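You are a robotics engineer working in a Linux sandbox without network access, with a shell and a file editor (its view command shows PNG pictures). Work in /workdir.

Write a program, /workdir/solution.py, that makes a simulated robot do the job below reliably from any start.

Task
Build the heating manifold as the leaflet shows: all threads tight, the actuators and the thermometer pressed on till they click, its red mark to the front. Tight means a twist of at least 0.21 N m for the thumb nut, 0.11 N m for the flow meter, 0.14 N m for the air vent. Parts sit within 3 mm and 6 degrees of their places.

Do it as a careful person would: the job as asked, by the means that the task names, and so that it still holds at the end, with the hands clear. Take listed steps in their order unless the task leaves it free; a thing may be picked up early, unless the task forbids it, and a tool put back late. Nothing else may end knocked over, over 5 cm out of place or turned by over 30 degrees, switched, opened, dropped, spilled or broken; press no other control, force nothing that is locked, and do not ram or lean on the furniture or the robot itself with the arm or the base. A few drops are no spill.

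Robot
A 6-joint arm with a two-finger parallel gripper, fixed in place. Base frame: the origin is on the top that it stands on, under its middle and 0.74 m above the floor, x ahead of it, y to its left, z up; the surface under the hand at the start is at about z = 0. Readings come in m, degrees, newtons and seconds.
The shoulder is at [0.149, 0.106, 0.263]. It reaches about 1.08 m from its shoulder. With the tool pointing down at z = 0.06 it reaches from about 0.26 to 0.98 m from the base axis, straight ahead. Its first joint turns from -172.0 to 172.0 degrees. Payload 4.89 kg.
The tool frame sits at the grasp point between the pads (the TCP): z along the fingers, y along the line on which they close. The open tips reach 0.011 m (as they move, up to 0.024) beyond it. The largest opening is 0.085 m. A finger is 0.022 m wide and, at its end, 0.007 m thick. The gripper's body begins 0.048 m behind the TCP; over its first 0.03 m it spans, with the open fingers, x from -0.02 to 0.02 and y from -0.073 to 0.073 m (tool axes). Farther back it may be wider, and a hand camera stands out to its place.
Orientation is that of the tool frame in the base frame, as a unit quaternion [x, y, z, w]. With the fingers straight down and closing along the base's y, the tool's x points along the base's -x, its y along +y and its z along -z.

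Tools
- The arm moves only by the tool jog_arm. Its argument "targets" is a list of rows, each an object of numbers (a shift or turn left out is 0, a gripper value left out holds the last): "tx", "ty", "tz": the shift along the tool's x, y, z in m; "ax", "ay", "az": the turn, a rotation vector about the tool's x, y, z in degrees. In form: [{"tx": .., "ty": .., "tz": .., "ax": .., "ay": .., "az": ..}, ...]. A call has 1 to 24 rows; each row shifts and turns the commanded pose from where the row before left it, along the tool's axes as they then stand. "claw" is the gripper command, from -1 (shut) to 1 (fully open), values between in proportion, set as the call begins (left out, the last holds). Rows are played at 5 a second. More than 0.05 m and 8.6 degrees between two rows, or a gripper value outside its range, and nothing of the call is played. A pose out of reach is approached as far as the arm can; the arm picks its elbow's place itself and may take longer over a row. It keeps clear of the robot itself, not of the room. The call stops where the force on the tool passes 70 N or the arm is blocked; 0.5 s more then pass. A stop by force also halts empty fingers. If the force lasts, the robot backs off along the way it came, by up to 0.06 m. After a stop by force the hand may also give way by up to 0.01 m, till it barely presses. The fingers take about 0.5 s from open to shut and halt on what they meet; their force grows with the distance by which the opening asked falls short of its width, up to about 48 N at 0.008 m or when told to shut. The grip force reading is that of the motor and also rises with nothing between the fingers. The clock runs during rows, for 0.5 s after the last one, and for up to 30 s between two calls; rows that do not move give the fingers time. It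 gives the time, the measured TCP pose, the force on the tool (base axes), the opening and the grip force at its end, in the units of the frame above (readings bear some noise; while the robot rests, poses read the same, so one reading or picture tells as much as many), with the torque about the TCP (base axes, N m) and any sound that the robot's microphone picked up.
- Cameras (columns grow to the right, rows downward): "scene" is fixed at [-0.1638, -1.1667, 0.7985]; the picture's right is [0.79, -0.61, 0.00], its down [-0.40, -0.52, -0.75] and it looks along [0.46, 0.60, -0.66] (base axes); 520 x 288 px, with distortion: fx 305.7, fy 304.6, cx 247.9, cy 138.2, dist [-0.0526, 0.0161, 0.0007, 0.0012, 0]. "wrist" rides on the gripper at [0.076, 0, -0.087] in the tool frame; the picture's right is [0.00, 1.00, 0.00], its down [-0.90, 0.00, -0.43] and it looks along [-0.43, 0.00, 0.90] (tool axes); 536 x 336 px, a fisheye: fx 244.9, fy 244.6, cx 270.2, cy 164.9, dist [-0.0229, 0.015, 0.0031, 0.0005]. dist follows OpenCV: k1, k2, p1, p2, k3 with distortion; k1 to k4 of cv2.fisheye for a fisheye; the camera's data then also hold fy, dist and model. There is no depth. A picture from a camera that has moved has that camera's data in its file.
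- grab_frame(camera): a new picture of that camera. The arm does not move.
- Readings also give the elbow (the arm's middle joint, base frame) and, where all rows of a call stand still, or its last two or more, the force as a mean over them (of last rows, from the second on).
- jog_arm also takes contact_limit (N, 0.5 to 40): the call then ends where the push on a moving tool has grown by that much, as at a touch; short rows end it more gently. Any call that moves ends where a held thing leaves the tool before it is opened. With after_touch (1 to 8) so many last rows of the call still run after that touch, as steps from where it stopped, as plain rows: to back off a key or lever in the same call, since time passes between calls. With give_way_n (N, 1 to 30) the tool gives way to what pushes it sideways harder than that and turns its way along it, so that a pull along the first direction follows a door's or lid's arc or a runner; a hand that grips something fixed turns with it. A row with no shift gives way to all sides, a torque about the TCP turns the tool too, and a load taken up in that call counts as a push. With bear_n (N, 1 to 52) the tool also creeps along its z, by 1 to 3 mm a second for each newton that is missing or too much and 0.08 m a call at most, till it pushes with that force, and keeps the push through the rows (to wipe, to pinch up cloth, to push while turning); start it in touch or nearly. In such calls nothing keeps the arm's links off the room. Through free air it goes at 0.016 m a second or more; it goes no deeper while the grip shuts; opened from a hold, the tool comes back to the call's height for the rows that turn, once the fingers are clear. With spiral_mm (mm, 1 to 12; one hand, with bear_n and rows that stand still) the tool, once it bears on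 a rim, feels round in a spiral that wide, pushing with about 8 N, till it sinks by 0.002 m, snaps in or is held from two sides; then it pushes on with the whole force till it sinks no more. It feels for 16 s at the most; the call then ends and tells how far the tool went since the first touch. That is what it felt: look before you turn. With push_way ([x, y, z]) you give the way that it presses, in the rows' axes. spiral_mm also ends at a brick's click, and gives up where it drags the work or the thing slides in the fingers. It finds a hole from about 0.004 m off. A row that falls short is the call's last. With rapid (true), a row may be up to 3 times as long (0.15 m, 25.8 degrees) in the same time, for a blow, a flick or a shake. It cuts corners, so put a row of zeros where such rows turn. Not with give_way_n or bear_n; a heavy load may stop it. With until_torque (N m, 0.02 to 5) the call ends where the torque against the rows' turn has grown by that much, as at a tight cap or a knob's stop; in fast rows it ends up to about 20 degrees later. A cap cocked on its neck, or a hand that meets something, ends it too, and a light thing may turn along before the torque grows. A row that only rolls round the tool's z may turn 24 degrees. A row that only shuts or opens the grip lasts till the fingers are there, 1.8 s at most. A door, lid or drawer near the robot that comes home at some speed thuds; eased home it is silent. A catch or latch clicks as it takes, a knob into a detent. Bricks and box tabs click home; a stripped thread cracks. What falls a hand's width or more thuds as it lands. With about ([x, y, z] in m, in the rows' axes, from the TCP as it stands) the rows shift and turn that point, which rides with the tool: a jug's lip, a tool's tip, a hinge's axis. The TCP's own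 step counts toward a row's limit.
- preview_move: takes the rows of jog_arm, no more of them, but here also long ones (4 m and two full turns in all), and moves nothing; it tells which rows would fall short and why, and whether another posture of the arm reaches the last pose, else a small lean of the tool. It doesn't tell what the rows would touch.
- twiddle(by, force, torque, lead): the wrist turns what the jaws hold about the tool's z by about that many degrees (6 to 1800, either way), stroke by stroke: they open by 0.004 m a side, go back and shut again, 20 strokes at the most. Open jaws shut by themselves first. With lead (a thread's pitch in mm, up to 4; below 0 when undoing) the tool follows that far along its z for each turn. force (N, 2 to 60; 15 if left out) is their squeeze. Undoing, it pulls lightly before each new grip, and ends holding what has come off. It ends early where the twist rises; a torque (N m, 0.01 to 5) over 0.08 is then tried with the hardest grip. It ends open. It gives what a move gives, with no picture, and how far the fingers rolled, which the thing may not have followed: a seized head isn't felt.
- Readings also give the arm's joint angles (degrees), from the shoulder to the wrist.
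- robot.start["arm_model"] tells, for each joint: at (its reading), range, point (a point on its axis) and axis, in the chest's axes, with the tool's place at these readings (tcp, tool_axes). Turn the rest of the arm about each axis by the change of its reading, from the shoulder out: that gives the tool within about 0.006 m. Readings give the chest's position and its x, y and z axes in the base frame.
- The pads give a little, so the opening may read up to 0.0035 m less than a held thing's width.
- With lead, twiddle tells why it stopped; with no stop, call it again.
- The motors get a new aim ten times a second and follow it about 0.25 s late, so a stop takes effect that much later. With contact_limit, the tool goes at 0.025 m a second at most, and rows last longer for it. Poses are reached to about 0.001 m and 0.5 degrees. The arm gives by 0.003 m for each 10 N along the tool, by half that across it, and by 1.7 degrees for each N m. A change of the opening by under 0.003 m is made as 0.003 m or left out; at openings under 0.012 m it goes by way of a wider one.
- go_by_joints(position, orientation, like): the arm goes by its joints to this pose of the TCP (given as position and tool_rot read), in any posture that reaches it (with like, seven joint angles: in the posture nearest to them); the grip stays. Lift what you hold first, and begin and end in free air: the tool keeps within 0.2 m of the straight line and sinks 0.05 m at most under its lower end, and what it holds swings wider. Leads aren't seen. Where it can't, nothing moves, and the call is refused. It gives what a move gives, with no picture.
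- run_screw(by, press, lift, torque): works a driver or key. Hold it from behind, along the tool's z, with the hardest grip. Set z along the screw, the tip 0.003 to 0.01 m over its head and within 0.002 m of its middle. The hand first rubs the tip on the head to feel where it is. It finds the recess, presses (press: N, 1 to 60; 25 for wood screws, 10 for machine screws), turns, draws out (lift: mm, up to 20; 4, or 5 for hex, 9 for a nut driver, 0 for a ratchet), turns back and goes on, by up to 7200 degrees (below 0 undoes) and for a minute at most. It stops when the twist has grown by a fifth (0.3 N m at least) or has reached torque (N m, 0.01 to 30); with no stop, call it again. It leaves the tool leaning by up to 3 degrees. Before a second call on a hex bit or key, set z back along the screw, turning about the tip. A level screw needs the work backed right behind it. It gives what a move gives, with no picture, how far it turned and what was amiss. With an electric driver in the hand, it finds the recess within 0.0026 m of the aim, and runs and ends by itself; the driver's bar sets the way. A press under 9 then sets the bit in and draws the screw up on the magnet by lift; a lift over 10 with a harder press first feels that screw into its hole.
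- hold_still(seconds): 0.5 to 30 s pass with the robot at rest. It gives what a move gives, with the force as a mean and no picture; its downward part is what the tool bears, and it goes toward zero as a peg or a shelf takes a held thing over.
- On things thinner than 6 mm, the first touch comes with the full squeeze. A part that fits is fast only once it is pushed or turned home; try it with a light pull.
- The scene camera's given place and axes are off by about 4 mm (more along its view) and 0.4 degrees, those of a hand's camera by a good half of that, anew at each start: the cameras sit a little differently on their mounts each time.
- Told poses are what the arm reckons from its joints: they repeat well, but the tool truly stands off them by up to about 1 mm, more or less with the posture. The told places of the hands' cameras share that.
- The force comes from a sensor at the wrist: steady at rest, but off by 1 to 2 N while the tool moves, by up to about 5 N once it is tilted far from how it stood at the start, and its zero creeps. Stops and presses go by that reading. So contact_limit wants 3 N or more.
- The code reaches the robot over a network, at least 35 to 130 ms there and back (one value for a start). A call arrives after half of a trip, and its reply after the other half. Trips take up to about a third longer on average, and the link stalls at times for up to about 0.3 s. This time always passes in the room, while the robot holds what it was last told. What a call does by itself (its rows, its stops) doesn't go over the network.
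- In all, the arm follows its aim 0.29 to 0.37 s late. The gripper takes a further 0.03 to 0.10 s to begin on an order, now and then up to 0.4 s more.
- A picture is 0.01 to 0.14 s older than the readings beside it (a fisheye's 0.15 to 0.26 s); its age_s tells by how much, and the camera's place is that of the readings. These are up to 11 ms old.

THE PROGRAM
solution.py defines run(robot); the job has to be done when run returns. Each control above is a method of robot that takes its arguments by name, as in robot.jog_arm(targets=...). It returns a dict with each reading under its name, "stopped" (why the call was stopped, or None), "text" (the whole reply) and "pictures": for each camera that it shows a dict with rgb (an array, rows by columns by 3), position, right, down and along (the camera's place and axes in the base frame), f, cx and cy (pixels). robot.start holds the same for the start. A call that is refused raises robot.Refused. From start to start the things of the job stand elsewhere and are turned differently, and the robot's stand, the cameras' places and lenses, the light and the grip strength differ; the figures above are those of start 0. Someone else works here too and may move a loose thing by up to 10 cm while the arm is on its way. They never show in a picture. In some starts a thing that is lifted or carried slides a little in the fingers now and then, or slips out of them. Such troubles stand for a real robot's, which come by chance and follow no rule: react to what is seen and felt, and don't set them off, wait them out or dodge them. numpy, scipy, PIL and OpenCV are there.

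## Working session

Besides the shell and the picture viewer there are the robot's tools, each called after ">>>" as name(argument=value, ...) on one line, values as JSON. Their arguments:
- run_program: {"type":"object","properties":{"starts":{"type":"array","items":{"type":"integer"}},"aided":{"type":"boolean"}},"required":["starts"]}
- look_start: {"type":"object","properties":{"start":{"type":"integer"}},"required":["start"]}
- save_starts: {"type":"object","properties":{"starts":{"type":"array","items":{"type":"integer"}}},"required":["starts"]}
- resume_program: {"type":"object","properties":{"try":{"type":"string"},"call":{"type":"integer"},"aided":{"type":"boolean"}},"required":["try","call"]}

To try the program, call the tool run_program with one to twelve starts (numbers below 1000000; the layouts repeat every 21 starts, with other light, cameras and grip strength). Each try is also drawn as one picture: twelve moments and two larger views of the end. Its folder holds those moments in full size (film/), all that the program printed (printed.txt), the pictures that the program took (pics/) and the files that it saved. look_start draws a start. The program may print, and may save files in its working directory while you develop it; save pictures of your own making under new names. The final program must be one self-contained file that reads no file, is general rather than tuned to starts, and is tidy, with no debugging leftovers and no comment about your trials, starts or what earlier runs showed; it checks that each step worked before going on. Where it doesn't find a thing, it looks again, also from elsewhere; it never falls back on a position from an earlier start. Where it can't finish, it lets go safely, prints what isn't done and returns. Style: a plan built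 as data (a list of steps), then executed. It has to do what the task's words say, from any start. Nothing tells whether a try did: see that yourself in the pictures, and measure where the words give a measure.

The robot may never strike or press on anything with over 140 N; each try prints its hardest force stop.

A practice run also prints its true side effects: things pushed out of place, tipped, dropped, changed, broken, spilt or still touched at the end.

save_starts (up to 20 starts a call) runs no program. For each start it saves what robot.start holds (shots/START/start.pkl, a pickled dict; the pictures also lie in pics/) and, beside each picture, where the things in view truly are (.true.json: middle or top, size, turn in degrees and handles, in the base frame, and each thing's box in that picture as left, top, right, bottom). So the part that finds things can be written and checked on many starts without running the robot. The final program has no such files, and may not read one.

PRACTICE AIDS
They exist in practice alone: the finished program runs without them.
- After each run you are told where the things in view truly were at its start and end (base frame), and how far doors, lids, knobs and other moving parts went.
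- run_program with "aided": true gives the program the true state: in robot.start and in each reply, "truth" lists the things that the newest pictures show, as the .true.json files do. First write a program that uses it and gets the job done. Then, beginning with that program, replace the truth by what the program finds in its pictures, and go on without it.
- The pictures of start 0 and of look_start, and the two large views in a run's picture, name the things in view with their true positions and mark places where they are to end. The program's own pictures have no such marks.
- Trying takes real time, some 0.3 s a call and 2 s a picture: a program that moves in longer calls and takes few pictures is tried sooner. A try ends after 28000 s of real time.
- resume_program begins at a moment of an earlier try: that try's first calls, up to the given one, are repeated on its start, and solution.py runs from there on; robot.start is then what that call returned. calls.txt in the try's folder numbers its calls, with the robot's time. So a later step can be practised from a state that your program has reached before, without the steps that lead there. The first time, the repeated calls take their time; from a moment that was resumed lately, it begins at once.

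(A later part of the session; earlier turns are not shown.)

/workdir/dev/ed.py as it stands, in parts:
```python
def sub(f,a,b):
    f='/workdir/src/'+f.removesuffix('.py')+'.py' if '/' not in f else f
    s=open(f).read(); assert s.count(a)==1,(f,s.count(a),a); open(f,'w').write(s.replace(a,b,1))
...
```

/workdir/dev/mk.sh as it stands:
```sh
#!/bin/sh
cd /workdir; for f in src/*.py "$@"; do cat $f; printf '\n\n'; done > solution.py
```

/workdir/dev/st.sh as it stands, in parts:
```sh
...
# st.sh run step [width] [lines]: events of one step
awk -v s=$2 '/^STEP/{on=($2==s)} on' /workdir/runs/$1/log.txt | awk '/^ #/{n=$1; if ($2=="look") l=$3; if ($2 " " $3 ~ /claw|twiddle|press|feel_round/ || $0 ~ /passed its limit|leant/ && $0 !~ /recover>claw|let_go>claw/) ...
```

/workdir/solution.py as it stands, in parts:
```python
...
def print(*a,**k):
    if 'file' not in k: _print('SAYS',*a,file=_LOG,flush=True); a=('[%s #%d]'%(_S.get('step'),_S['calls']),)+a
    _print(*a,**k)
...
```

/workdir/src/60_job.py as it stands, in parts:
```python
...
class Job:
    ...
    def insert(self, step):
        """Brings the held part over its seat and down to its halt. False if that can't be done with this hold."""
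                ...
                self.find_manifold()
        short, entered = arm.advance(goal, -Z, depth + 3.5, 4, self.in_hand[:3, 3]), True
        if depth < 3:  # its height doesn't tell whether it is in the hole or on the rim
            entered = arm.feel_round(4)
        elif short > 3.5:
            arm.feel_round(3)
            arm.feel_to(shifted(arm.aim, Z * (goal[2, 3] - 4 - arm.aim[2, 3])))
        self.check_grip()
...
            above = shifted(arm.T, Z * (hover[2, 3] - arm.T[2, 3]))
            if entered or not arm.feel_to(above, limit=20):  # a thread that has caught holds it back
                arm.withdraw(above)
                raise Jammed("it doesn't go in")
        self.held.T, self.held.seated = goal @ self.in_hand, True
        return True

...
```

```bash
cd /workdir; export OMP_NUM_THREADS=1 OPENBLAS_NUM_THREADS=1; python - <<'E'
import sys; sys.path.insert(0,'dev')
from ed import *
sub('src/60_job.py','''        if not entered or self.askew or not -4.5 < arm.T[2, 3] - goal[2, 3] < 3.5:
''','''        lowest = -4.5 - step.halt * isinstance(step.finish, Press)  # lower than that, it has gone down beside its seat
        if not entered or self.askew or not lowest < arm.T[2, 3] - goal[2, 3] < 3.5:
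''')
E
diff -r /tmp/src_032 src; cd dev; time python t30.py 032 029; grep -h "search 9" ../runs/032*/log.txt | grep -o "flow m [0-9.]*" | sort | uniq -c | head -30
```

```text
diff -r /tmp/src_032/20_models.py src/20_models.py
107c107,108
<                             Round(7, (32, 52), GREY, rims=(False, False)), Round(7, (52, 61), rims=(False, True))], GREY, (21.4, 23, 32),
---
>                             Round(8.7, (32, 33), GREY, rims=(False, True)), Round(7, (33, 52), GREY, rims=(False, False)),
>                             Round(7, (52, 59), rims=(False, True)), Round(5.2, (59, 62), rims=(False, True))], GREY, (21.4, 23, 32),
diff -r /tmp/src_032/30_vision.py src/30_vision.py
326c326
<         for start in [tipped] + sighting.likeliest(tipped, lattice((-7, 7), (-1, 1), (-5, 15)) @ axes.T, 3):
---
>         for start in [tipped] + sighting.likeliest(tipped, lattice((-9, 9), (-2, 2), (-5, 15)) @ axes.T, 4):
diff -r /tmp/src_032/50_planning.py src/50_planning.py
81a82,84
>     def way_up(T):
>         return clear(T, raised(T, T[2, 3] + 60), min(leaving, 2)) and body.clearance(raised(T, 300), crowd, margin + 0.1) > margin
> 
86c89
<     foot = next((T for T in beside if clear(T, raised(T, T[2, 3] + 60), min(leaving, 2)) and clear(start, T, min(leaving, 2))), start)
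---
>     foot = next((T for T in beside if way_up(T) and clear(start, T, min(leaving, 2))), start)
diff -r /tmp/src_032/60_job.py src/60_job.py
276c276,277
<         if not entered or self.askew or arm.T[2, 3] - goal[2, 3] > 3.5:
---
>         lowest = -4.5 - step.halt * isinstance(step.finish, Press)  # lower than that, it has gone down beside its seat
>         if not entered or self.askew or not lowest < arm.T[2, 3] - goal[2, 3] < 3.5:
029_start60 15s [] 
029_start61 14s [] 
029_start63 25s [] valve  0.68 [  90 -400   37] d96 t0/0
029_start64 12s [] 
029_start65 17s [] valve  0.71 [  89 -401   37] d89 t0/0
029_start66 12s [] 
029_start67 33s [] clamp  0.71 [111 431  22] d9 t14/6 | valve  0.67 [  98 -395   37] d111 t0/0
029_start68 21s [] valve  0.68 [  90 -400   37] d104 t0/0
029_start69 31s [] 
029_start70 41s [] valve  0.67 [  98 -409   37] d113 t0/0
029_start71 11s [] 
029_start72 46s [] lock r 0.73 [ 188 -448   11] d6 t0/90 | flow m 0.72 [   1 -196   50] d61 t0/0 | valve  0.67 [  83 -393   42] d83 t162/0
032_start100 28s [] 
032_start101 21s [] 
032_start108 16s [] 
032_start109 24s [] 
032_start110 26s [] 
032_start130 21s [] 
032_start94 19s [] 
032_start95 19s [] 
032_start96 62s [] 
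032_start97 10s [] 
032_start98 12s [] 
032_start99 23s [] 
      1 flow m 0.69
      1 flow m 0.70
      3 flow m 0.72
      2 flow m 0.75
      1 flow m 0.78
      2 flow m 0.79
      1 flow m 0.80
      4 flow m 0.81
      2 flow m 0.83
      4 flow m 0.84
      2 flow m 0.85
      5 flow m 0.86
      4 flow m 0.87
      2 flow m 0.88
      1 flow m 0.90
      1 flow m 0.92
real	4m45.213s
user	9m18.594s
sys	0m2.231s
```

```bash
cd /workdir; export OMP_NUM_THREADS=1 OPENBLAS_NUM_THREADS=1; rm -rf /tmp/src_033; cp -r src /tmp/src_033; dev/mk.sh; python - <<'E'
s=open('solution.py').read().rstrip()+'\n'; open('solution.py','w').write(s)
import ast; ast.parse(s); print(len(s.splitlines()))
E
python -m pyflakes solution.py 2>&1 | head; grep -n "open(\|pickle\|truth\|log(" solution.py; head -14 solution.py; cd dev; timeout 150 python mock.py 2>&1 | tail -5
```

```text
2126
python3.13: No module named pyflakes
"""Builds the heating manifold as its leaflet shows."""
import contextlib
import copy
import functools
import itertools
import math
from collections import Counter, namedtuple

import cv2
import numpy as np
from scipy.spatial.transform import Rotation
```

>>> run_program(starts=[20,21,22,107,46,89,90,49,29,114,102,103], aided=false)

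```text
start 20: the program ran to its end; ended at 1602 s after 645 calls; force stops 1, the hardest at 70 N; side effects: none; picture: runs/033_start20/film.png
truly, at the start (base frame, m): flow bar middle [0.318, -0.275, 0.052], turned 0.0 degrees; return bar middle [0.317, -0.195, 0.051], turned 0.0 degrees; clamp strap middle [0.237, -0.115, 0.019], turned -90.0 degrees; clamp strap middle [0.499, -0.101, 0.013], turned 133.0 degrees; lock ring middle [0.113, -0.645, 0.011], turned -154.0 degrees; adapter ring middle [0.036, -0.79, 0.006], turned 110.0 degrees; lock ring middle [0.11, -0.811, 0.011], turned -76.0 degrees; adapter ring middle [0.32, -0.847, 0.018], turned -90.0 degrees; lock ring middle [0.319, -0.78, 0.023], turned -90.0 degrees; adapter ring middle [0.501, -0.896, 0.014], turned -84.0 degrees; thumb nut middle [0.386, -0.78, 0.02], turned -90.0 degrees; thumb nut middle [0.468, -0.821, 0.02], turned 86.0 degrees; flow meter middle [0.2, -0.715, 0.05], turned -90.0 degrees; valve actuator middle [0.23, -0.92, 0.038], turned -90.0 degrees; flow meter middle [0.26, -0.715, 0.05], turned -90.0 degrees; valve actuator middle [0.32, -0.92, 0.038], turned -90.0 degrees
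truly, at the end (base frame, m): flow bar middle [0.364, -0.51, 0.058], turned -90.0 degrees; return bar middle [0.274, -0.51, 0.056], turned -90.0 degrees; clamp strap middle [0.319, -0.405, 0.075], turned -90.0 degrees; clamp strap middle [0.319, -0.635, 0.075], turned 90.0 degrees; lock ring middle [0.364, -0.544, 0.089], turned -121.0 degrees; lock ring middle [0.365, -0.495, 0.089], turned -45.0 degrees; lock ring middle [0.365, -0.594, 0.089], turned -75.0 degrees; thumb nut middle [0.319, -0.635, 0.09], turned 22.0 degrees; thumb nut middle [0.319, -0.405, 0.09], turned -146.0 degrees; flow meter middle [0.364, -0.545, 0.111], turned 45.0 degrees; valve actuator middle [0.274, -0.495, 0.107], turned -90.0 degrees; flow meter middle [0.364, -0.495, 0.111], turned 31.0 degrees; valve actuator middle [0.274, -0.545, 0.107], turned -91.0 degrees; flow meter middle [0.365, -0.595, 0.111], turned 31.0 degrees; valve actuator middle [0.274, -0.595, 0.107], turned 13.0 degrees; air vent middle [0.274, -0.445, 0.109], turned 34.0 degrees

start 21: the program ran to its end; ended at 1540 s after 600 calls; force stops 0; side effects: none; picture: runs/033_start21/film.png
truly, at the start (base frame, m): flow bar middle [0.318, -0.275, 0.052], turned 0.0 degrees; return bar middle [0.318, -0.195, 0.051], turned 0.0 degrees; clamp strap middle [0.237, -0.115, 0.019], turned -90.0 degrees; clamp strap middle [0.382, -0.081, 0.013], turned -64.0 degrees; lock ring middle [0.193, -0.552, 0.023], turned 102.0 degrees; adapter ring middle [0.19, -0.779, 0.018], turned -78.0 degrees; lock ring middle [0.097, -0.58, 0.011], turned -179.0 degrees; adapter ring middle [0.325, -0.863, 0.018], turned -94.0 degrees; lock ring middle [0.363, -0.782, 0.023], turned 124.0 degrees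; adapter ring middle [0.436, -0.843, 0.018], turned -141.0 degrees; thumb nut middle [0.501, -0.904, 0.01], turned -91.0 degrees; thumb nut middle [0.487, -0.779, 0.02], turned 124.0 degrees; flow meter middle [0.2, -0.715, 0.05], turned -90.0 degrees; valve actuator middle [0.214, -0.907, 0.038], turned -12.0 degrees; flow meter middle [0.26, -0.715, 0.05], turned -90.0 degrees; valve actuator middle [0.313, -0.928, 0.038], turned -128.0 degrees
truly, at the end (base frame, m): flow bar middle [0.365, -0.511, 0.058], turned -90.0 degrees; return bar middle [0.274, -0.51, 0.056], turned -90.0 degrees; clamp strap middle [0.319, -0.405, 0.075], turned -90.0 degrees; clamp strap middle [0.319, -0.635, 0.075], turned -90.0 degrees; lock ring middle [0.365, -0.495, 0.089], turned 118.0 degrees; lock ring middle [0.365, -0.544, 0.089], turned -149.0 degrees; lock ring middle [0.365, -0.596, 0.089], turned 137.0 degrees; thumb nut middle [0.32, -0.635, 0.09], turned 100.0 degrees; thumb nut middle [0.32, -0.405, 0.09], turned -155.0 degrees; flow meter middle [0.365, -0.495, 0.111], turned 45.0 degrees; valve actuator middle [0.275, -0.495, 0.107], turned -12.0 degrees; flow meter middle [0.365, -0.545, 0.111], turned 30.0 degrees; valve actuator middle [0.274, -0.545, 0.107], turned -128.0 degrees; flow meter middle [0.365, -0.595, 0.111], turned 34.0 degrees; valve actuator middle [0.274, -0.595, 0.107], turned -105.0 degrees; air vent middle [0.275, -0.445, 0.109], turned 33.0 degrees

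start 22: the program ran to its end; ended at 1807 s after 735 calls; force stops 1, the hardest at 100 N; side effects: none; picture: runs/033_start22/film.png
truly, at the start (base frame, m): flow bar middle [0.318, -0.225, 0.052], turned 0.0 degrees; return bar middle [0.318, -0.145, 0.051], turned 0.0 degrees; clamp strap middle [0.237, -0.065, 0.019], turned -90.0 degrees; clamp strap middle [0.444, -0.014, 0.013], turned 22.0 degrees; lock ring middle [0.234, -0.725, 0.023], turned -136.0 degrees; adapter ring middle [0.068, -0.704, 0.006], turned -30.0 degrees; lock ring middle [0.126, -0.51, 0.015], turned -56.0 degrees; adapter ring middle [0.48, -0.858, 0.018], turned -86.0 degrees; lock ring middle [0.35, -0.712, 0.023], turned -12.0 degrees; adapter ring middle [0.405, -0.787, 0.018], turned 175.0 degrees; thumb nut middle [0.489, -0.791, 0.02], turned -58.0 degrees; thumb nut middle [0.322, -0.788, 0.02], turned -85.0 degrees; flow meter middle [0.2, -0.665, 0.05], turned -90.0 degrees; valve actuator middle [0.23, -0.87, 0.038], turned -90.0 degrees; flow meter middle [0.26, -0.665, 0.05], turned -90.0 degrees; valve actuator middle [0.32, -0.87, 0.038], turned -90.0 degrees
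truly, at the end (base frame, m): flow bar middle [0.365, -0.461, 0.058], turned -90.0 degrees; return bar middle [0.274, -0.461, 0.056], turned -90.0 degrees; clamp strap middle [0.32, -0.354, 0.075], turned -90.0 degrees; clamp strap middle [0.319, -0.585, 0.075], turned -90.0 degrees; lock ring middle [0.365, -0.446, 0.089], turned -121.0 degrees; lock ring middle [0.364, -0.545, 0.089], turned -165.0 degrees; lock ring middle [0.365, -0.495, 0.089], turned -12.0 degrees; thumb nut middle [0.32, -0.585, 0.09], turned 78.0 degrees; thumb nut middle [0.32, -0.355, 0.09], turned 4.0 degrees; flow meter middle [0.365, -0.545, 0.111], turned 46.0 degrees; valve actuator middle [0.274, -0.445, 0.107], turned -76.0 degrees; flow meter middle [0.365, -0.495, 0.111], turned 33.0 degrees; valve actuator middle [0.275, -0.545, 0.107], turned -75.0 degrees; flow meter middle [0.365, -0.445, 0.111], turned 31.0 degrees; valve actuator middle [0.274, -0.495, 0.107], turned 41.0 degrees; air vent middle [0.274, -0.395, 0.109], turned 31.0 degrees
flow bar: it slipped out of the fingers
thumb nut: it slipped out of the fingers

start 107: the program ran to its end; ended at 1447 s after 569 calls; force stops 1, the hardest at 86 N; side effects: none; picture: runs/033_start107/film.png
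truly, at the start (base frame, m): flow bar middle [0.318, -0.175, 0.052], turned 0.0 degrees; return bar middle [0.318, -0.095, 0.051], turned 0.0 degrees; clamp strap middle [0.237, -0.015, 0.019], turned -90.0 degrees; clamp strap middle [0.471, 0.0, 0.013], turned 143.0 degrees; lock ring middle [0.155, -0.587, 0.023], turned 48.0 degrees; adapter ring middle [0.139, -0.748, 0.014], turned -104.0 degrees; lock ring middle [0.118, -0.685, 0.011], turned 163.0 degrees; adapter ring middle [0.34, -0.705, 0.018], turned 167.0 degrees; lock ring middle [0.469, -0.682, 0.023], turned 18.0 degrees; adapter ring middle [0.41, -0.747, 0.018], turned -90.0 degrees; thumb nut middle [0.477, -0.802, 0.02], turned 72.0 degrees; thumb nut middle [0.469, -0.735, 0.02], turned 25.0 degrees; flow meter middle [0.2, -0.615, 0.05], turned -90.0 degrees; valve actuator middle [0.23, -0.82, 0.038], turned -90.0 degrees; flow meter middle [0.26, -0.615, 0.05], turned -90.0 degrees; valve actuator middle [0.32, -0.82, 0.038], turned -90.0 degrees
truly, at the end (base frame, m): flow bar middle [0.364, -0.409, 0.058], turned -90.0 degrees; return bar middle [0.274, -0.408, 0.056], turned -90.0 degrees; clamp strap middle [0.318, -0.303, 0.075], turned -90.0 degrees; clamp strap middle [0.319, -0.534, 0.075], turned 90.0 degrees; lock ring middle [0.364, -0.393, 0.089], turned 108.0 degrees; lock ring middle [0.364, -0.443, 0.089], turned -167.0 degrees; lock ring middle [0.364, -0.493, 0.089], turned 32.0 degrees; thumb nut middle [0.319, -0.303, 0.09], turned 162.0 degrees; thumb nut middle [0.319, -0.533, 0.09], turned 117.0 degrees; flow meter middle [0.364, -0.493, 0.111], turned -12.0 degrees; valve actuator middle [0.274, -0.393, 0.107], turned -75.0 degrees; flow meter middle [0.364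, -0.393, 0.111], turned 32.0 degrees; valve actuator middle [0.274, -0.493, 0.107], turned -75.0 degrees; flow meter middle [0.364, -0.443, 0.111], turned 30.0 degrees; valve actuator middle [0.274, -0.443, 0.107], turned -75.0 degrees; air vent middle [0.274, -0.343, 0.109], turned 33.0 degrees

start 46: the program ran to its end; ended at 1602 s after 621 calls; force stops 0; side effects: none; picture: runs/033_start46/film.png
truly, at the start (base frame, m): flow bar middle [0.318, -0.275, 0.052], turned 0.0 degrees; return bar middle [0.318, -0.195, 0.051], turned 0.0 degrees; clamp strap middle [0.237, -0.115, 0.019], turned -90.0 degrees; clamp strap middle [0.431, -0.09, 0.013], turned -130.0 degrees; lock ring middle [0.136, -0.59, 0.017], turned 144.0 degrees; adapter ring middle [0.146, -0.768, 0.017], turned 35.0 degrees; lock ring middle [0.236, -0.848, 0.023], turned -167.0 degrees; adapter ring middle [0.32, -0.847, 0.018], turned -90.0 degrees; lock ring middle [0.307, -0.773, 0.023], turned 97.0 degrees; adapter ring middle [0.448, -0.842, 0.018], turned 131.0 degrees; thumb nut middle [0.386, -0.78, 0.02], turned -90.0 degrees; thumb nut middle [0.501, -0.745, 0.013], turned -74.0 degrees; flow meter middle [0.2, -0.715, 0.05], turned -90.0 degrees; valve actuator middle [0.23, -0.92, 0.038], turned -90.0 degrees; flow meter middle [0.26, -0.715, 0.05], turned -90.0 degrees; valve actuator middle [0.309, -0.925, 0.038], turned 157.0 degrees
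truly, at the end (base frame, m): flow bar middle [0.364, -0.507, 0.058], turned -90.0 degrees; return bar middle [0.273, -0.507, 0.056], turned -90.0 degrees; clamp strap middle [0.318, -0.402, 0.075], turned -90.0 degrees; clamp strap middle [0.32, -0.631, 0.075], turned -90.0 degrees; lock ring middle [0.363, -0.591, 0.089], turned -122.0 degrees; lock ring middle [0.364, -0.492, 0.089], turned -151.0 degrees; lock ring middle [0.364, -0.541, 0.089], turned 112.0 degrees; thumb nut middle [0.318, -0.401, 0.09], turned 5.0 degrees; thumb nut middle [0.319, -0.631, 0.09], turned -19.0 degrees; flow meter middle [0.364, -0.591, 0.111], turned 49.0 degrees; valve actuator middle [0.273, -0.492, 0.107], turned -90.0 degrees; flow meter middle [0.364, -0.491, 0.111], turned 31.0 degrees; valve actuator middle [0.273, -0.542, 0.107], turned 157.0 degrees; flow meter middle [0.364, -0.541, 0.111], turned 33.0 degrees; valve actuator middle [0.274, -0.592, 0.107], turned 56.0 degrees; air vent middle [0.273, -0.442, 0.109], turned 34.0 degrees
adapter ring: it isn't where it was

start 89: the program ran to its end; ended at 1634 s after 643 calls; force stops 1, the hardest at 70 N; side effects: none; picture: runs/033_start89/film.png
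truly, at the start (base frame, m): flow bar middle [0.318, -0.225, 0.052], turned 0.0 degrees; return bar middle [0.318, -0.145, 0.051], turned 0.0 degrees; clamp strap middle [0.237, -0.065, 0.019], turned -90.0 degrees; clamp strap middle [0.442, -0.029, 0.013], turned 26.0 degrees; lock ring middle [0.107, -0.552, 0.011], turned 92.0 degrees; adapter ring middle [0.171, -0.743, 0.018], turned 145.0 degrees; lock ring middle [0.192, -0.57, 0.023], turned 13.0 degrees; adapter ring middle [0.376, -0.727, 0.018], turned 128.0 degrees; lock ring middle [0.292, -0.764, 0.023], turned 160.0 degrees; adapter ring middle [0.41, -0.797, 0.018], turned -90.0 degrees; thumb nut middle [0.499, -0.763, 0.013], turned 103.0 degrees; thumb nut middle [0.504, -0.719, 0.012], turned 111.0 degrees; flow meter middle [0.2, -0.665, 0.05], turned -90.0 degrees; valve actuator middle [0.23, -0.87, 0.038], turned -90.0 degrees; flow meter middle [0.26, -0.665, 0.05], turned -90.0 degrees; valve actuator middle [0.306, -0.882, 0.038], turned 134.0 degrees
truly, at the end (base frame, m): flow bar middle [0.364, -0.46, 0.058], turned -90.0 degrees; return bar middle [0.274, -0.46, 0.056], turned -90.0 degrees; clamp strap middle [0.319, -0.355, 0.075], turned -90.0 degrees; clamp strap middle [0.319, -0.585, 0.075], turned -90.0 degrees; lock ring middle [0.365, -0.494, 0.089], turned 122.0 degrees; lock ring middle [0.364, -0.444, 0.089], turned 29.0 degrees; lock ring middle [0.364, -0.544, 0.089], turned 171.0 degrees; thumb nut middle [0.319, -0.354, 0.09], turned -65.0 degrees; thumb nut middle [0.319, -0.584, 0.09], turned -99.0 degrees; flow meter middle [0.364, -0.444, 0.111], turned 47.0 degrees; valve actuator middle [0.274, -0.544, 0.107], turned -171.0 degrees; flow meter middle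 [0.364, -0.494, 0.111], turned 32.0 degrees; valve actuator middle [0.274, -0.444, 0.107], turned 133.0 degrees; flow meter middle [0.364, -0.544, 0.111], turned 24.0 degrees; valve actuator middle [0.274, -0.494, 0.107], turned -105.0 degrees; air vent middle [0.274, -0.394, 0.109], turned 32.0 degrees
thermometer: it doesn't go in
valve actuator: it slipped out of the fingers

start 90: the program ran to its end; ended at 1553 s after 610 calls; force stops 0; side effects: none; picture: runs/033_start90/film.png
truly, at the start (base frame, m): flow bar middle [0.318, -0.275, 0.052], turned 0.0 degrees; return bar middle [0.318, -0.195, 0.051], turned 0.0 degrees; clamp strap middle [0.237, -0.115, 0.019], turned -90.0 degrees; clamp strap middle [0.402, -0.09, 0.019], turned 99.0 degrees; lock ring middle [0.138, -0.726, 0.017], turned -102.0 degrees; adapter ring middle [0.101, -0.565, 0.006], turned -66.0 degrees; lock ring middle [0.195, -0.773, 0.023], turned -96.0 degrees; adapter ring middle [0.499, -0.887, 0.014], turned 163.0 degrees; lock ring middle [0.348, -0.866, 0.023], turned -136.0 degrees; adapter ring middle [0.41, -0.847, 0.018], turned -90.0 degrees; thumb nut middle [0.386, -0.78, 0.02], turned -90.0 degrees; thumb nut middle [0.436, -0.769, 0.02], turned -31.0 degrees; flow meter middle [0.2, -0.715, 0.05], turned -90.0 degrees; valve actuator middle [0.23, -0.92, 0.038], turned -90.0 degrees; flow meter middle [0.26, -0.715, 0.05], turned -90.0 degrees; valve actuator middle [0.316, -0.935, 0.038], turned 113.0 degrees
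truly, at the end (base frame, m): flow bar middle [0.365, -0.51, 0.058], turned -90.0 degrees; return bar middle [0.274, -0.51, 0.056], turned -90.0 degrees; clamp strap middle [0.319, -0.405, 0.075], turned -90.0 degrees; clamp strap middle [0.319, -0.635, 0.075], turned 90.0 degrees; lock ring middle [0.364, -0.595, 0.089], turned -17.0 degrees; lock ring middle [0.365, -0.495, 0.089], turned -81.0 degrees; lock ring middle [0.365, -0.544, 0.089], turned -136.0 degrees; thumb nut middle [0.32, -0.635, 0.09], turned -54.0 degrees; thumb nut middle [0.319, -0.405, 0.09], turned 72.0 degrees; flow meter middle [0.365, -0.495, 0.111], turned -3.0 degrees; valve actuator middle [0.274, -0.495, 0.107], turned -90.0 degrees; flow meter middle [0.365, -0.545, 0.111], turned 31.0 degrees; valve actuator middle [0.275, -0.595, 0.107], turned 112.0 degrees; flow meter middle [0.365, -0.595, 0.111], turned 32.0 degrees; valve actuator middle [0.274, -0.545, 0.107], turned 10.0 degrees; air vent middle [0.274, -0.445, 0.109], turned 32.0 degrees
clamp strap: it slipped out of the fingers

start 49: the program ran to its end; ended at 1571 s after 631 calls; force stops 1, the hardest at 70 N; side effects: none; picture: runs/033_start49/film.png
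truly, at the start (base frame, m): flow bar middle [0.318, -0.275, 0.052], turned 0.0 degrees; return bar middle [0.318, -0.195, 0.051], turned 0.0 degrees; clamp strap middle [0.237, -0.115, 0.019], turned -90.0 degrees; clamp strap middle [0.447, -0.094, 0.013], turned -129.0 degrees; lock ring middle [0.095, -0.715, 0.011], turned 164.0 degrees; adapter ring middle [0.216, -0.867, 0.018], turned -75.0 degrees; lock ring middle [0.128, -0.891, 0.011], turned -129.0 degrees; adapter ring middle [0.351, -0.841, 0.018], turned -61.0 degrees; lock ring middle [0.324, -0.763, 0.023], turned 86.0 degrees; adapter ring middle [0.442, -0.857, 0.018], turned 121.0 degrees; thumb nut middle [0.386, -0.78, 0.02], turned -90.0 degrees; thumb nut middle [0.448, -0.78, 0.02], turned -90.0 degrees; flow meter middle [0.2, -0.715, 0.05], turned -90.0 degrees; valve actuator middle [0.218, -0.937, 0.038], turned -62.0 degrees; flow meter middle [0.26, -0.715, 0.05], turned -90.0 degrees; valve actuator middle [0.306, -0.918, 0.038], turned -177.0 degrees
truly, at the end (base frame, m): flow bar middle [0.365, -0.51, 0.058], turned -90.0 degrees; return bar middle [0.275, -0.51, 0.056], turned -90.0 degrees; clamp strap middle [0.319, -0.405, 0.075], turned -89.0 degrees; clamp strap middle [0.32, -0.634, 0.075], turned -90.0 degrees; lock ring middle [0.365, -0.545, 0.089], turned -166.0 degrees; lock ring middle [0.365, -0.495, 0.089], turned -84.0 degrees; lock ring middle [0.365, -0.594, 0.089], turned 101.0 degrees; thumb nut middle [0.32, -0.404, 0.09], turned 0.0 degrees; thumb nut middle [0.32, -0.634, 0.09], turned -10.0 degrees; flow meter middle [0.365, -0.495, 0.111], turned 44.0 degrees; valve actuator middle [0.275, -0.495, 0.107], turned -62.0 degrees; flow meter middle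 [0.365, -0.595, 0.111], turned 30.0 degrees; valve actuator middle [0.275, -0.545, 0.107], turned -177.0 degrees; flow meter middle [0.365, -0.545, 0.111], turned 33.0 degrees; valve actuator middle [0.275, -0.595, 0.107], turned -76.0 degrees; air vent middle [0.275, -0.445, 0.109], turned -12.0 degrees
air vent: it slipped out of the fingers

start 29: the program ran to its end; ended at 1584 s after 606 calls; force stops 1, the hardest at 70 N; side effects: none; picture: runs/033_start29/film.png
truly, at the start (base frame, m): flow bar middle [0.318, -0.275, 0.052], turned 0.0 degrees; return bar middle [0.318, -0.195, 0.051], turned 0.0 degrees; clamp strap middle [0.237, -0.115, 0.019], turned -90.0 degrees; clamp strap middle [0.433, -0.064, 0.013], turned -172.0 degrees; lock ring middle [0.124, -0.804, 0.011], turned -37.0 degrees; adapter ring middle [0.051, -0.617, 0.006], turned -90.0 degrees; lock ring middle [0.167, -0.599, 0.023], turned -160.0 degrees; adapter ring middle [0.32, -0.847, 0.018], turned -90.0 degrees; lock ring middle [0.319, -0.78, 0.023], turned -90.0 degrees; adapter ring middle [0.427, -0.84, 0.018], turned 72.0 degrees; thumb nut middle [0.367, -0.774, 0.02], turned -156.0 degrees; thumb nut middle [0.486, -0.923, 0.02], turned -113.0 degrees; flow meter middle [0.2, -0.715, 0.05], turned -90.0 degrees; valve actuator middle [0.239, -0.919, 0.038], turned 13.0 degrees; flow meter middle [0.26, -0.715, 0.05], turned -90.0 degrees; valve actuator middle [0.32, -0.92, 0.038], turned -90.0 degrees
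truly, at the end (base frame, m): flow bar middle [0.364, -0.51, 0.058], turned -90.0 degrees; return bar middle [0.274, -0.51, 0.056], turned -90.0 degrees; clamp strap middle [0.319, -0.404, 0.075], turned -90.0 degrees; clamp strap middle [0.319, -0.635, 0.075], turned 90.0 degrees; lock ring middle [0.364, -0.544, 0.089], turned -7.0 degrees; lock ring middle [0.365, -0.495, 0.089], turned -146.0 degrees; lock ring middle [0.365, -0.594, 0.089], turned -59.0 degrees; thumb nut middle [0.319, -0.405, 0.09], turned -64.0 degrees; thumb nut middle [0.32, -0.635, 0.09], turned -40.0 degrees; flow meter middle [0.364, -0.495, 0.111], turned 43.0 degrees; valve actuator middle [0.274, -0.595, 0.107], turned 13.0 degrees; flow meter middle [0.365, -0.545, 0.111], turned 35.0 degrees; valve actuator middle [0.274, -0.495, 0.107], turned -92.0 degrees; flow meter middle [0.365, -0.595, 0.111], turned 34.0 degrees; valve actuator middle [0.274, -0.545, 0.107], turned -94.0 degrees; air vent middle [0.274, -0.445, 0.109], turned 43.0 degrees
clamp strap: the fingers missed it
clamp strap: it isn't where it was

start 114: the program ran to its end; ended at 1562 s after 604 calls; force stops 0; side effects: none; picture: runs/033_start114/film.png
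truly, at the start (base frame, m): flow bar middle [0.419, 0.03, 0.052], turned 45.0 degrees; return bar middle [0.362, 0.087, 0.051], turned 45.0 degrees; clamp strap middle [0.378, -0.192, 0.013], turned 99.0 degrees; clamp strap middle [0.329, 0.209, 0.013], turned -153.0 degrees; lock ring middle [0.549, -0.329, 0.023], turned 82.0 degrees; adapter ring middle [0.73, -0.506, 0.018], turned -29.0 degrees; lock ring middle [0.615, -0.437, 0.011], turned 24.0 degrees; adapter ring middle [0.773, -0.35, 0.018], turned -58.0 degrees; lock ring middle [1.039, -0.326, 0.015], turned 88.0 degrees; adapter ring middle [0.919, -0.235, 0.018], turned -151.0 degrees; thumb nut middle [0.825, -0.295, 0.02], turned 129.0 degrees; thumb nut middle [0.875, -0.202, 0.02], turned -135.0 degrees; flow meter middle [0.647, -0.364, 0.05], turned -45.0 degrees; valve actuator middle [0.813, -0.488, 0.038], turned -45.0 degrees; flow meter middle [0.689, -0.322, 0.05], turned -45.0 degrees; valve actuator middle [0.877, -0.424, 0.038], turned -45.0 degrees
truly, at the end (base frame, m): flow bar middle [0.619, -0.104, 0.058], turned -45.0 degrees; return bar middle [0.555, -0.167, 0.056], turned -45.0 degrees; clamp strap middle [0.512, -0.061, 0.075], turned 135.0 degrees; clamp strap middle [0.674, -0.223, 0.075], turned 135.0 degrees; lock ring middle [0.644, -0.128, 0.089], turned 83.0 degrees; lock ring middle [0.608, -0.092, 0.089], turned 83.0 degrees; lock ring middle [0.678, -0.164, 0.089], turned -106.0 degrees; thumb nut middle [0.512, -0.061, 0.09], turned -145.0 degrees; thumb nut middle [0.675, -0.223, 0.09], turned -64.0 degrees; flow meter middle [0.643, -0.128, 0.111], turned 90.0 degrees; valve actuator middle [0.544, -0.156, 0.107], turned -30.0 degrees; flow meter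 middle [0.608, -0.093, 0.111], turned 77.0 degrees; valve actuator middle [0.615, -0.227, 0.107], turned -46.0 degrees; flow meter middle [0.678, -0.164, 0.111], turned 79.0 degrees; valve actuator middle [0.579, -0.192, 0.107], turned -60.0 degrees; air vent middle [0.509, -0.121, 0.109], turned 79.0 degrees
lock ring: it isn't where it was

start 102: the program ran to its end; ended at 1748 s after 729 calls; force stops 0; side effects: none; picture: runs/033_start102/film.png
truly, at the start (base frame, m): flow bar middle [0.419, 0.03, 0.052], turned 45.0 degrees; return bar middle [0.362, 0.087, 0.051], turned 45.0 degrees; clamp strap middle [0.249, 0.086, 0.019], turned -45.0 degrees; clamp strap middle [0.416, 0.261, 0.013], turned 159.0 degrees; lock ring middle [0.576, -0.39, 0.011], turned 49.0 degrees; adapter ring middle [0.735, -0.429, 0.018], turned 165.0 degrees; lock ring middle [0.44, -0.27, 0.015], turned 130.0 degrees; adapter ring middle [0.8, -0.384, 0.018], turned -131.0 degrees; lock ring middle [1.026, -0.291, 0.015], turned -48.0 degrees; adapter ring middle [0.885, -0.218, 0.018], turned -67.0 degrees; thumb nut middle [0.958, -0.291, 0.02], turned -115.0 degrees; thumb nut middle [0.82, -0.295, 0.02], turned -72.0 degrees; flow meter middle [0.647, -0.364, 0.05], turned -45.0 degrees; valve actuator middle [0.813, -0.488, 0.038], turned -45.0 degrees; flow meter middle [0.689, -0.322, 0.05], turned -45.0 degrees; valve actuator middle [0.877, -0.424, 0.038], turned -45.0 degrees
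truly, at the end (base frame, m): flow bar middle [0.618, -0.104, 0.058], turned -45.0 degrees; return bar middle [0.555, -0.167, 0.056], turned -45.0 degrees; clamp strap middle [0.512, -0.061, 0.075], turned -45.0 degrees; clamp strap middle [0.674, -0.223, 0.075], turned 135.0 degrees; lock ring middle [0.608, -0.093, 0.089], turned 94.0 degrees; lock ring middle [0.678, -0.163, 0.089], turned 90.0 degrees; lock ring middle [0.643, -0.128, 0.089], turned 74.0 degrees; thumb nut middle [0.675, -0.223, 0.09], turned 135.0 degrees; thumb nut middle [0.512, -0.06, 0.09], turned -66.0 degrees; flow meter middle [0.678, -0.163, 0.111], turned 87.0 degrees; valve actuator middle [0.544, -0.156, 0.107], turned -30.0 degrees; flow meter middle [0.607, -0.093, 0.111], turned 78.0 degrees; valve actuator middle [0.615, -0.227, 0.107], turned -45.0 degrees; flow meter middle [0.643, -0.128, 0.111], turned -13.0 degrees; valve actuator middle [0.579, -0.192, 0.107], turned -60.0 degrees; air vent middle [0.508, -0.121, 0.109], turned 71.0 degrees
return bar: it slipped out of the fingers
thumb nut: it slipped out of the fingers
thumb nut: the fingers missed it
flow meter: it slipped out of the fingers

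start 103: the program ran to its end; ended at 1527 s after 605 calls; force stops 0; side effects: none; picture: runs/033_start103/film.png
truly, at the start (base frame, m): flow bar middle [0.318, -0.225, 0.052], turned 0.0 degrees; return bar middle [0.318, -0.145, 0.051], turned 0.0 degrees; clamp strap middle [0.269, -0.045, 0.013], turned 29.0 degrees; clamp strap middle [0.419, -0.059, 0.019], turned -103.0 degrees; lock ring middle [0.109, -0.645, 0.011], turned 128.0 degrees; adapter ring middle [0.033, -0.723, 0.006], turned 170.0 degrees; lock ring middle [0.176, -0.473, 0.023], turned 57.0 degrees; adapter ring middle [0.284, -0.805, 0.018], turned -171.0 degrees; lock ring middle [0.282, -0.713, 0.023], turned 120.0 degrees; adapter ring middle [0.346, -0.723, 0.018], turned -120.0 degrees; thumb nut middle [0.506, -0.831, 0.014], turned -84.0 degrees; thumb nut middle [0.448, -0.73, 0.02], turned -90.0 degrees; flow meter middle [0.2, -0.665, 0.05], turned -90.0 degrees; valve actuator middle [0.247, -0.884, 0.038], turned -178.0 degrees; flow meter middle [0.26, -0.665, 0.05], turned -90.0 degrees; valve actuator middle [0.32, -0.87, 0.038], turned -90.0 degrees
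truly, at the end (base frame, m): flow bar middle [0.366, -0.461, 0.058], turned -90.0 degrees; return bar middle [0.276, -0.461, 0.056], turned -90.0 degrees; clamp strap middle [0.321, -0.585, 0.075], turned 91.0 degrees; clamp strap middle [0.321, -0.355, 0.075], turned -90.0 degrees; lock ring middle [0.366, -0.445, 0.089], turned 159.0 degrees; lock ring middle [0.367, -0.545, 0.089], turned 87.0 degrees; lock ring middle [0.366, -0.495, 0.089], turned 135.0 degrees; thumb nut middle [0.321, -0.585, 0.09], turned 30.0 degrees; thumb nut middle [0.32, -0.355, 0.09], turned -1.0 degrees; flow meter middle [0.366, -0.445, 0.111], turned 45.0 degrees; valve actuator middle [0.276, -0.495, 0.107], turned -148.0 degrees; flow meter middle [0.366, -0.495, 0.111], turned 33.0 degrees; valve actuator middle [0.276, -0.445, 0.107], turned -90.0 degrees; flow meter middle [0.366, -0.545, 0.111], turned 30.0 degrees; valve actuator middle [0.276, -0.545, 0.107], turned -105.0 degrees; air vent middle [0.276, -0.395, 0.109], turned 34.0 degrees
flow meter: it doesn't go in
```

```bash
cd /workdir; ls runs/033_start22; ls runs/033_start22/pics | tail -4; for s in 20 22 107 89 49 29; do echo "== $s"; grep -i -n "stop\|force" runs/033_start$s/calls.txt | head -3; cat runs/033_start$s/printed.txt | head; done; python - <<'E'
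import glob,cv2,numpy as np
ims=[]
for s in (20,21,22,107,46,89,90,49,29,114,102,103):
    f=sorted(glob.glob(f'runs/033_start{s}/pics/*_wrist.png'),key=lambda f:int(f.split('/')[-1].split('_')[0]))[-1]
    im=cv2.imread(f)[40:250,130:410]; im=cv2.resize(im,None,fx=1.7,fy=1.7,interpolation=cv2.INTER_CUBIC); cv2.putText(im,str(s),(4,18),0,0.7,(0,255,255),2); ims.append(im)
cv2.imwrite('v/s0.png',np.vstack([np.hstack(ims[i:i+3]) for i in range(0,12,3)]))
E
```

```text
calls.txt
film
film.png
pics
printed.txt
solution.py
782_wrist.json
782_wrist.png
786_wrist.json
786_wrist.png
== 20
== 22
flow bar: it slipped out of the fingers
thumb nut: it slipped out of the fingers
== 107
== 89
thermometer: it doesn't go in
valve actuator: it slipped out of the fingers
== 49
air vent: it slipped out of the fingers
== 29
clamp strap: the fingers missed it
clamp strap: it isn't where it was
```

View /workdir/v/s0.png

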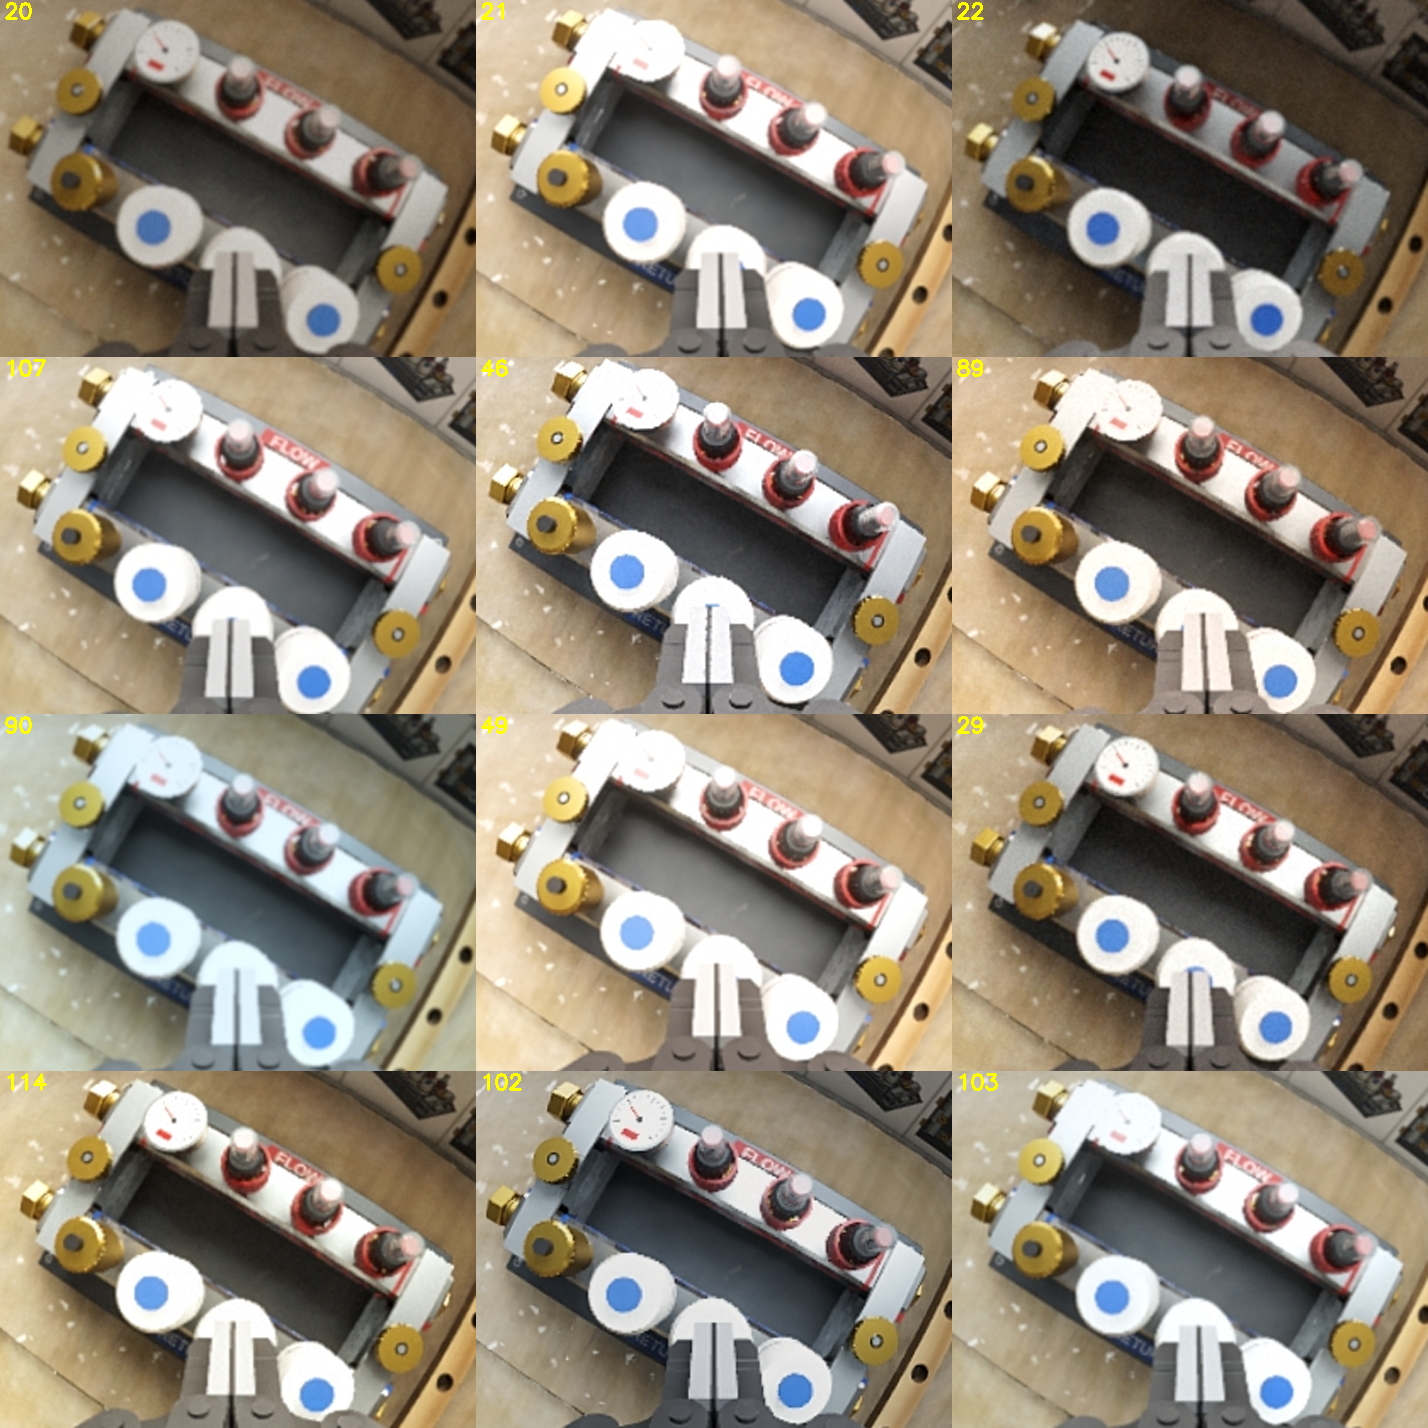

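```bash
cd /workdir; cp solution.py /tmp/solution_033.py; cmp solution.py runs/033_start22/solution.py; for f in runs/02[3-9]_*/log.txt runs/03[0-2]_*/log.txt; do awk -v f=$f '/^STEP/{s=$2" "$3} /passed its limit|force on the tool passed/{print f, s, $0}' $f; done | sed 's/runs.//; s/.log.txt//; s/the commanded pose is now the measured one//' | cut -c1-260 | tail -24; cat runs/033_start22/pics/786_wrist.json; ls runs/033_start22/film
```

```text
025_start24 13 thermometer  #398 t1213 press>press [44.2, 75.3, 130.1] r154 l0 F [-3.0, 4.0, 29.0] w0.0/33 heard: snap ; stopped in row 2: the force on the tool passed its limit at 70 N (the readings are from after the stop); 
026_start43 3 clamp  #221 t347 fetch>take>claw [-4.7, 115.4, 119.3] r-72 l0 F [-0.0, 0.0, 4.0] w15.1/0 stopped in row 2: the force on the tool passed its limit at 70 N (the readings are from after the stop); 
026_start47 13 thermometer  #742 t1697 press>press [46.0, 75.0, 130.3] r-63 l0 F [-1.0, 2.0, 17.0] w0.0/35 heard: snap ; stopped in row 5: the force on the tool passed its limit at 70 N (the readings are from after the stop); 
026_start48 13 thermometer  #705 t1512 press>press [45.9, 75.2, 129.9] r155 l0 F [-1.0, 3.0, 13.0] w0.0/33 heard: snap ; stopped in row 4: the force on the tool passed its limit at 70 N (the readings are from after the stop); 
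029_start66 13 thermometer  #428 t1301 press>press [45.0, 74.7, 130.3] r154 l0 F [-2.0, 3.0, 11.0] w0.0/31 heard: snap ; stopped in row 4: the force on the tool passed its limit at 70 N (the readings are from after the stop); 
029_start69 13 thermometer  #389 t1202 press>press [45.8, 75.3, 129.8] r154 l0 F [-1.0, 4.0, 14.0] w0.0/33 heard: snap ; stopped in row 5: the force on the tool passed its limit at 70 N (the readings are from after the stop); 
030_start74 13 thermometer  #831 t2025 press>press [45.3, 76.1, 129.4] r9 l0 F [-1.0, 4.0, 13.0] w0.0/40 heard: snap ; stopped in row 4: the force on the tool passed its limit at 70 N (the readings are from after the stop); 
030_start76 2 clamp  #206 t423 fetch>take>claw [-29.5, 457.2, 40.7] r-43 l20 F [0.0, 0.0, 2.0] w24.0/36 stopped in row 2: the force on the tool passed its limit at 70 N (the readings are from after the stop); 
030_start76 13 thermometer  #700 t1792 press>press [42.9, 75.2, 129.8] r156 l0 F [-1.0, 3.0, 14.0] w0.0/33 heard: snap ; stopped in row 5: the force on the tool passed its limit at 70 N (the readings are from after the stop); 
030_start78 3 clamp  #252 t472 fetch>approach>travel>follow [310.4, 540.0, 101.7] r-14 l58 F [-2.0, -1.0, 2.0] w38.0/0 the wrist leant on something, up to 107 N ; hardest press of base, trunk or arm so far: 95 N ; stopped in row 6: the force on the tool passed
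030_start78 3 clamp SAYS clamp strap: the arm stopped in row 6: the force on the tool passed its limit at 70 N (the readings are from after the stop); 
032_start100 13 thermometer  #395 t1269 press>press [45.5, 75.3, 129.5] r156 l0 F [-1.0, 4.0, 16.0] w0.0/33 heard: snap ; stopped in row 5: the force on the tool passed its limit at 70 N (the readings are from after the stop); 
{"position": [0.2977, -0.4803, 0.3427], "right": [0.4929, -0.87, 0.0136], "down": [-0.8697, -0.493, -0.0214], "along": [0.0254, -0.0013, -0.9997], "f": 244.9, "cx": 270.2, "cy": 164.9, "fy": 244.6, "dist": [-0.0229, 0.015, 0.0031, 0.0005], "model": "fisheye", "age_s": 0.197}00_0s.png
01_40s.png
02_93s.png
03_168s.png
04_244s.png
05_347s.png
06_434s.png
07_703s.png
08_1056s.png
09_1397s.png
10_1551s.png
11_1807s.png
```

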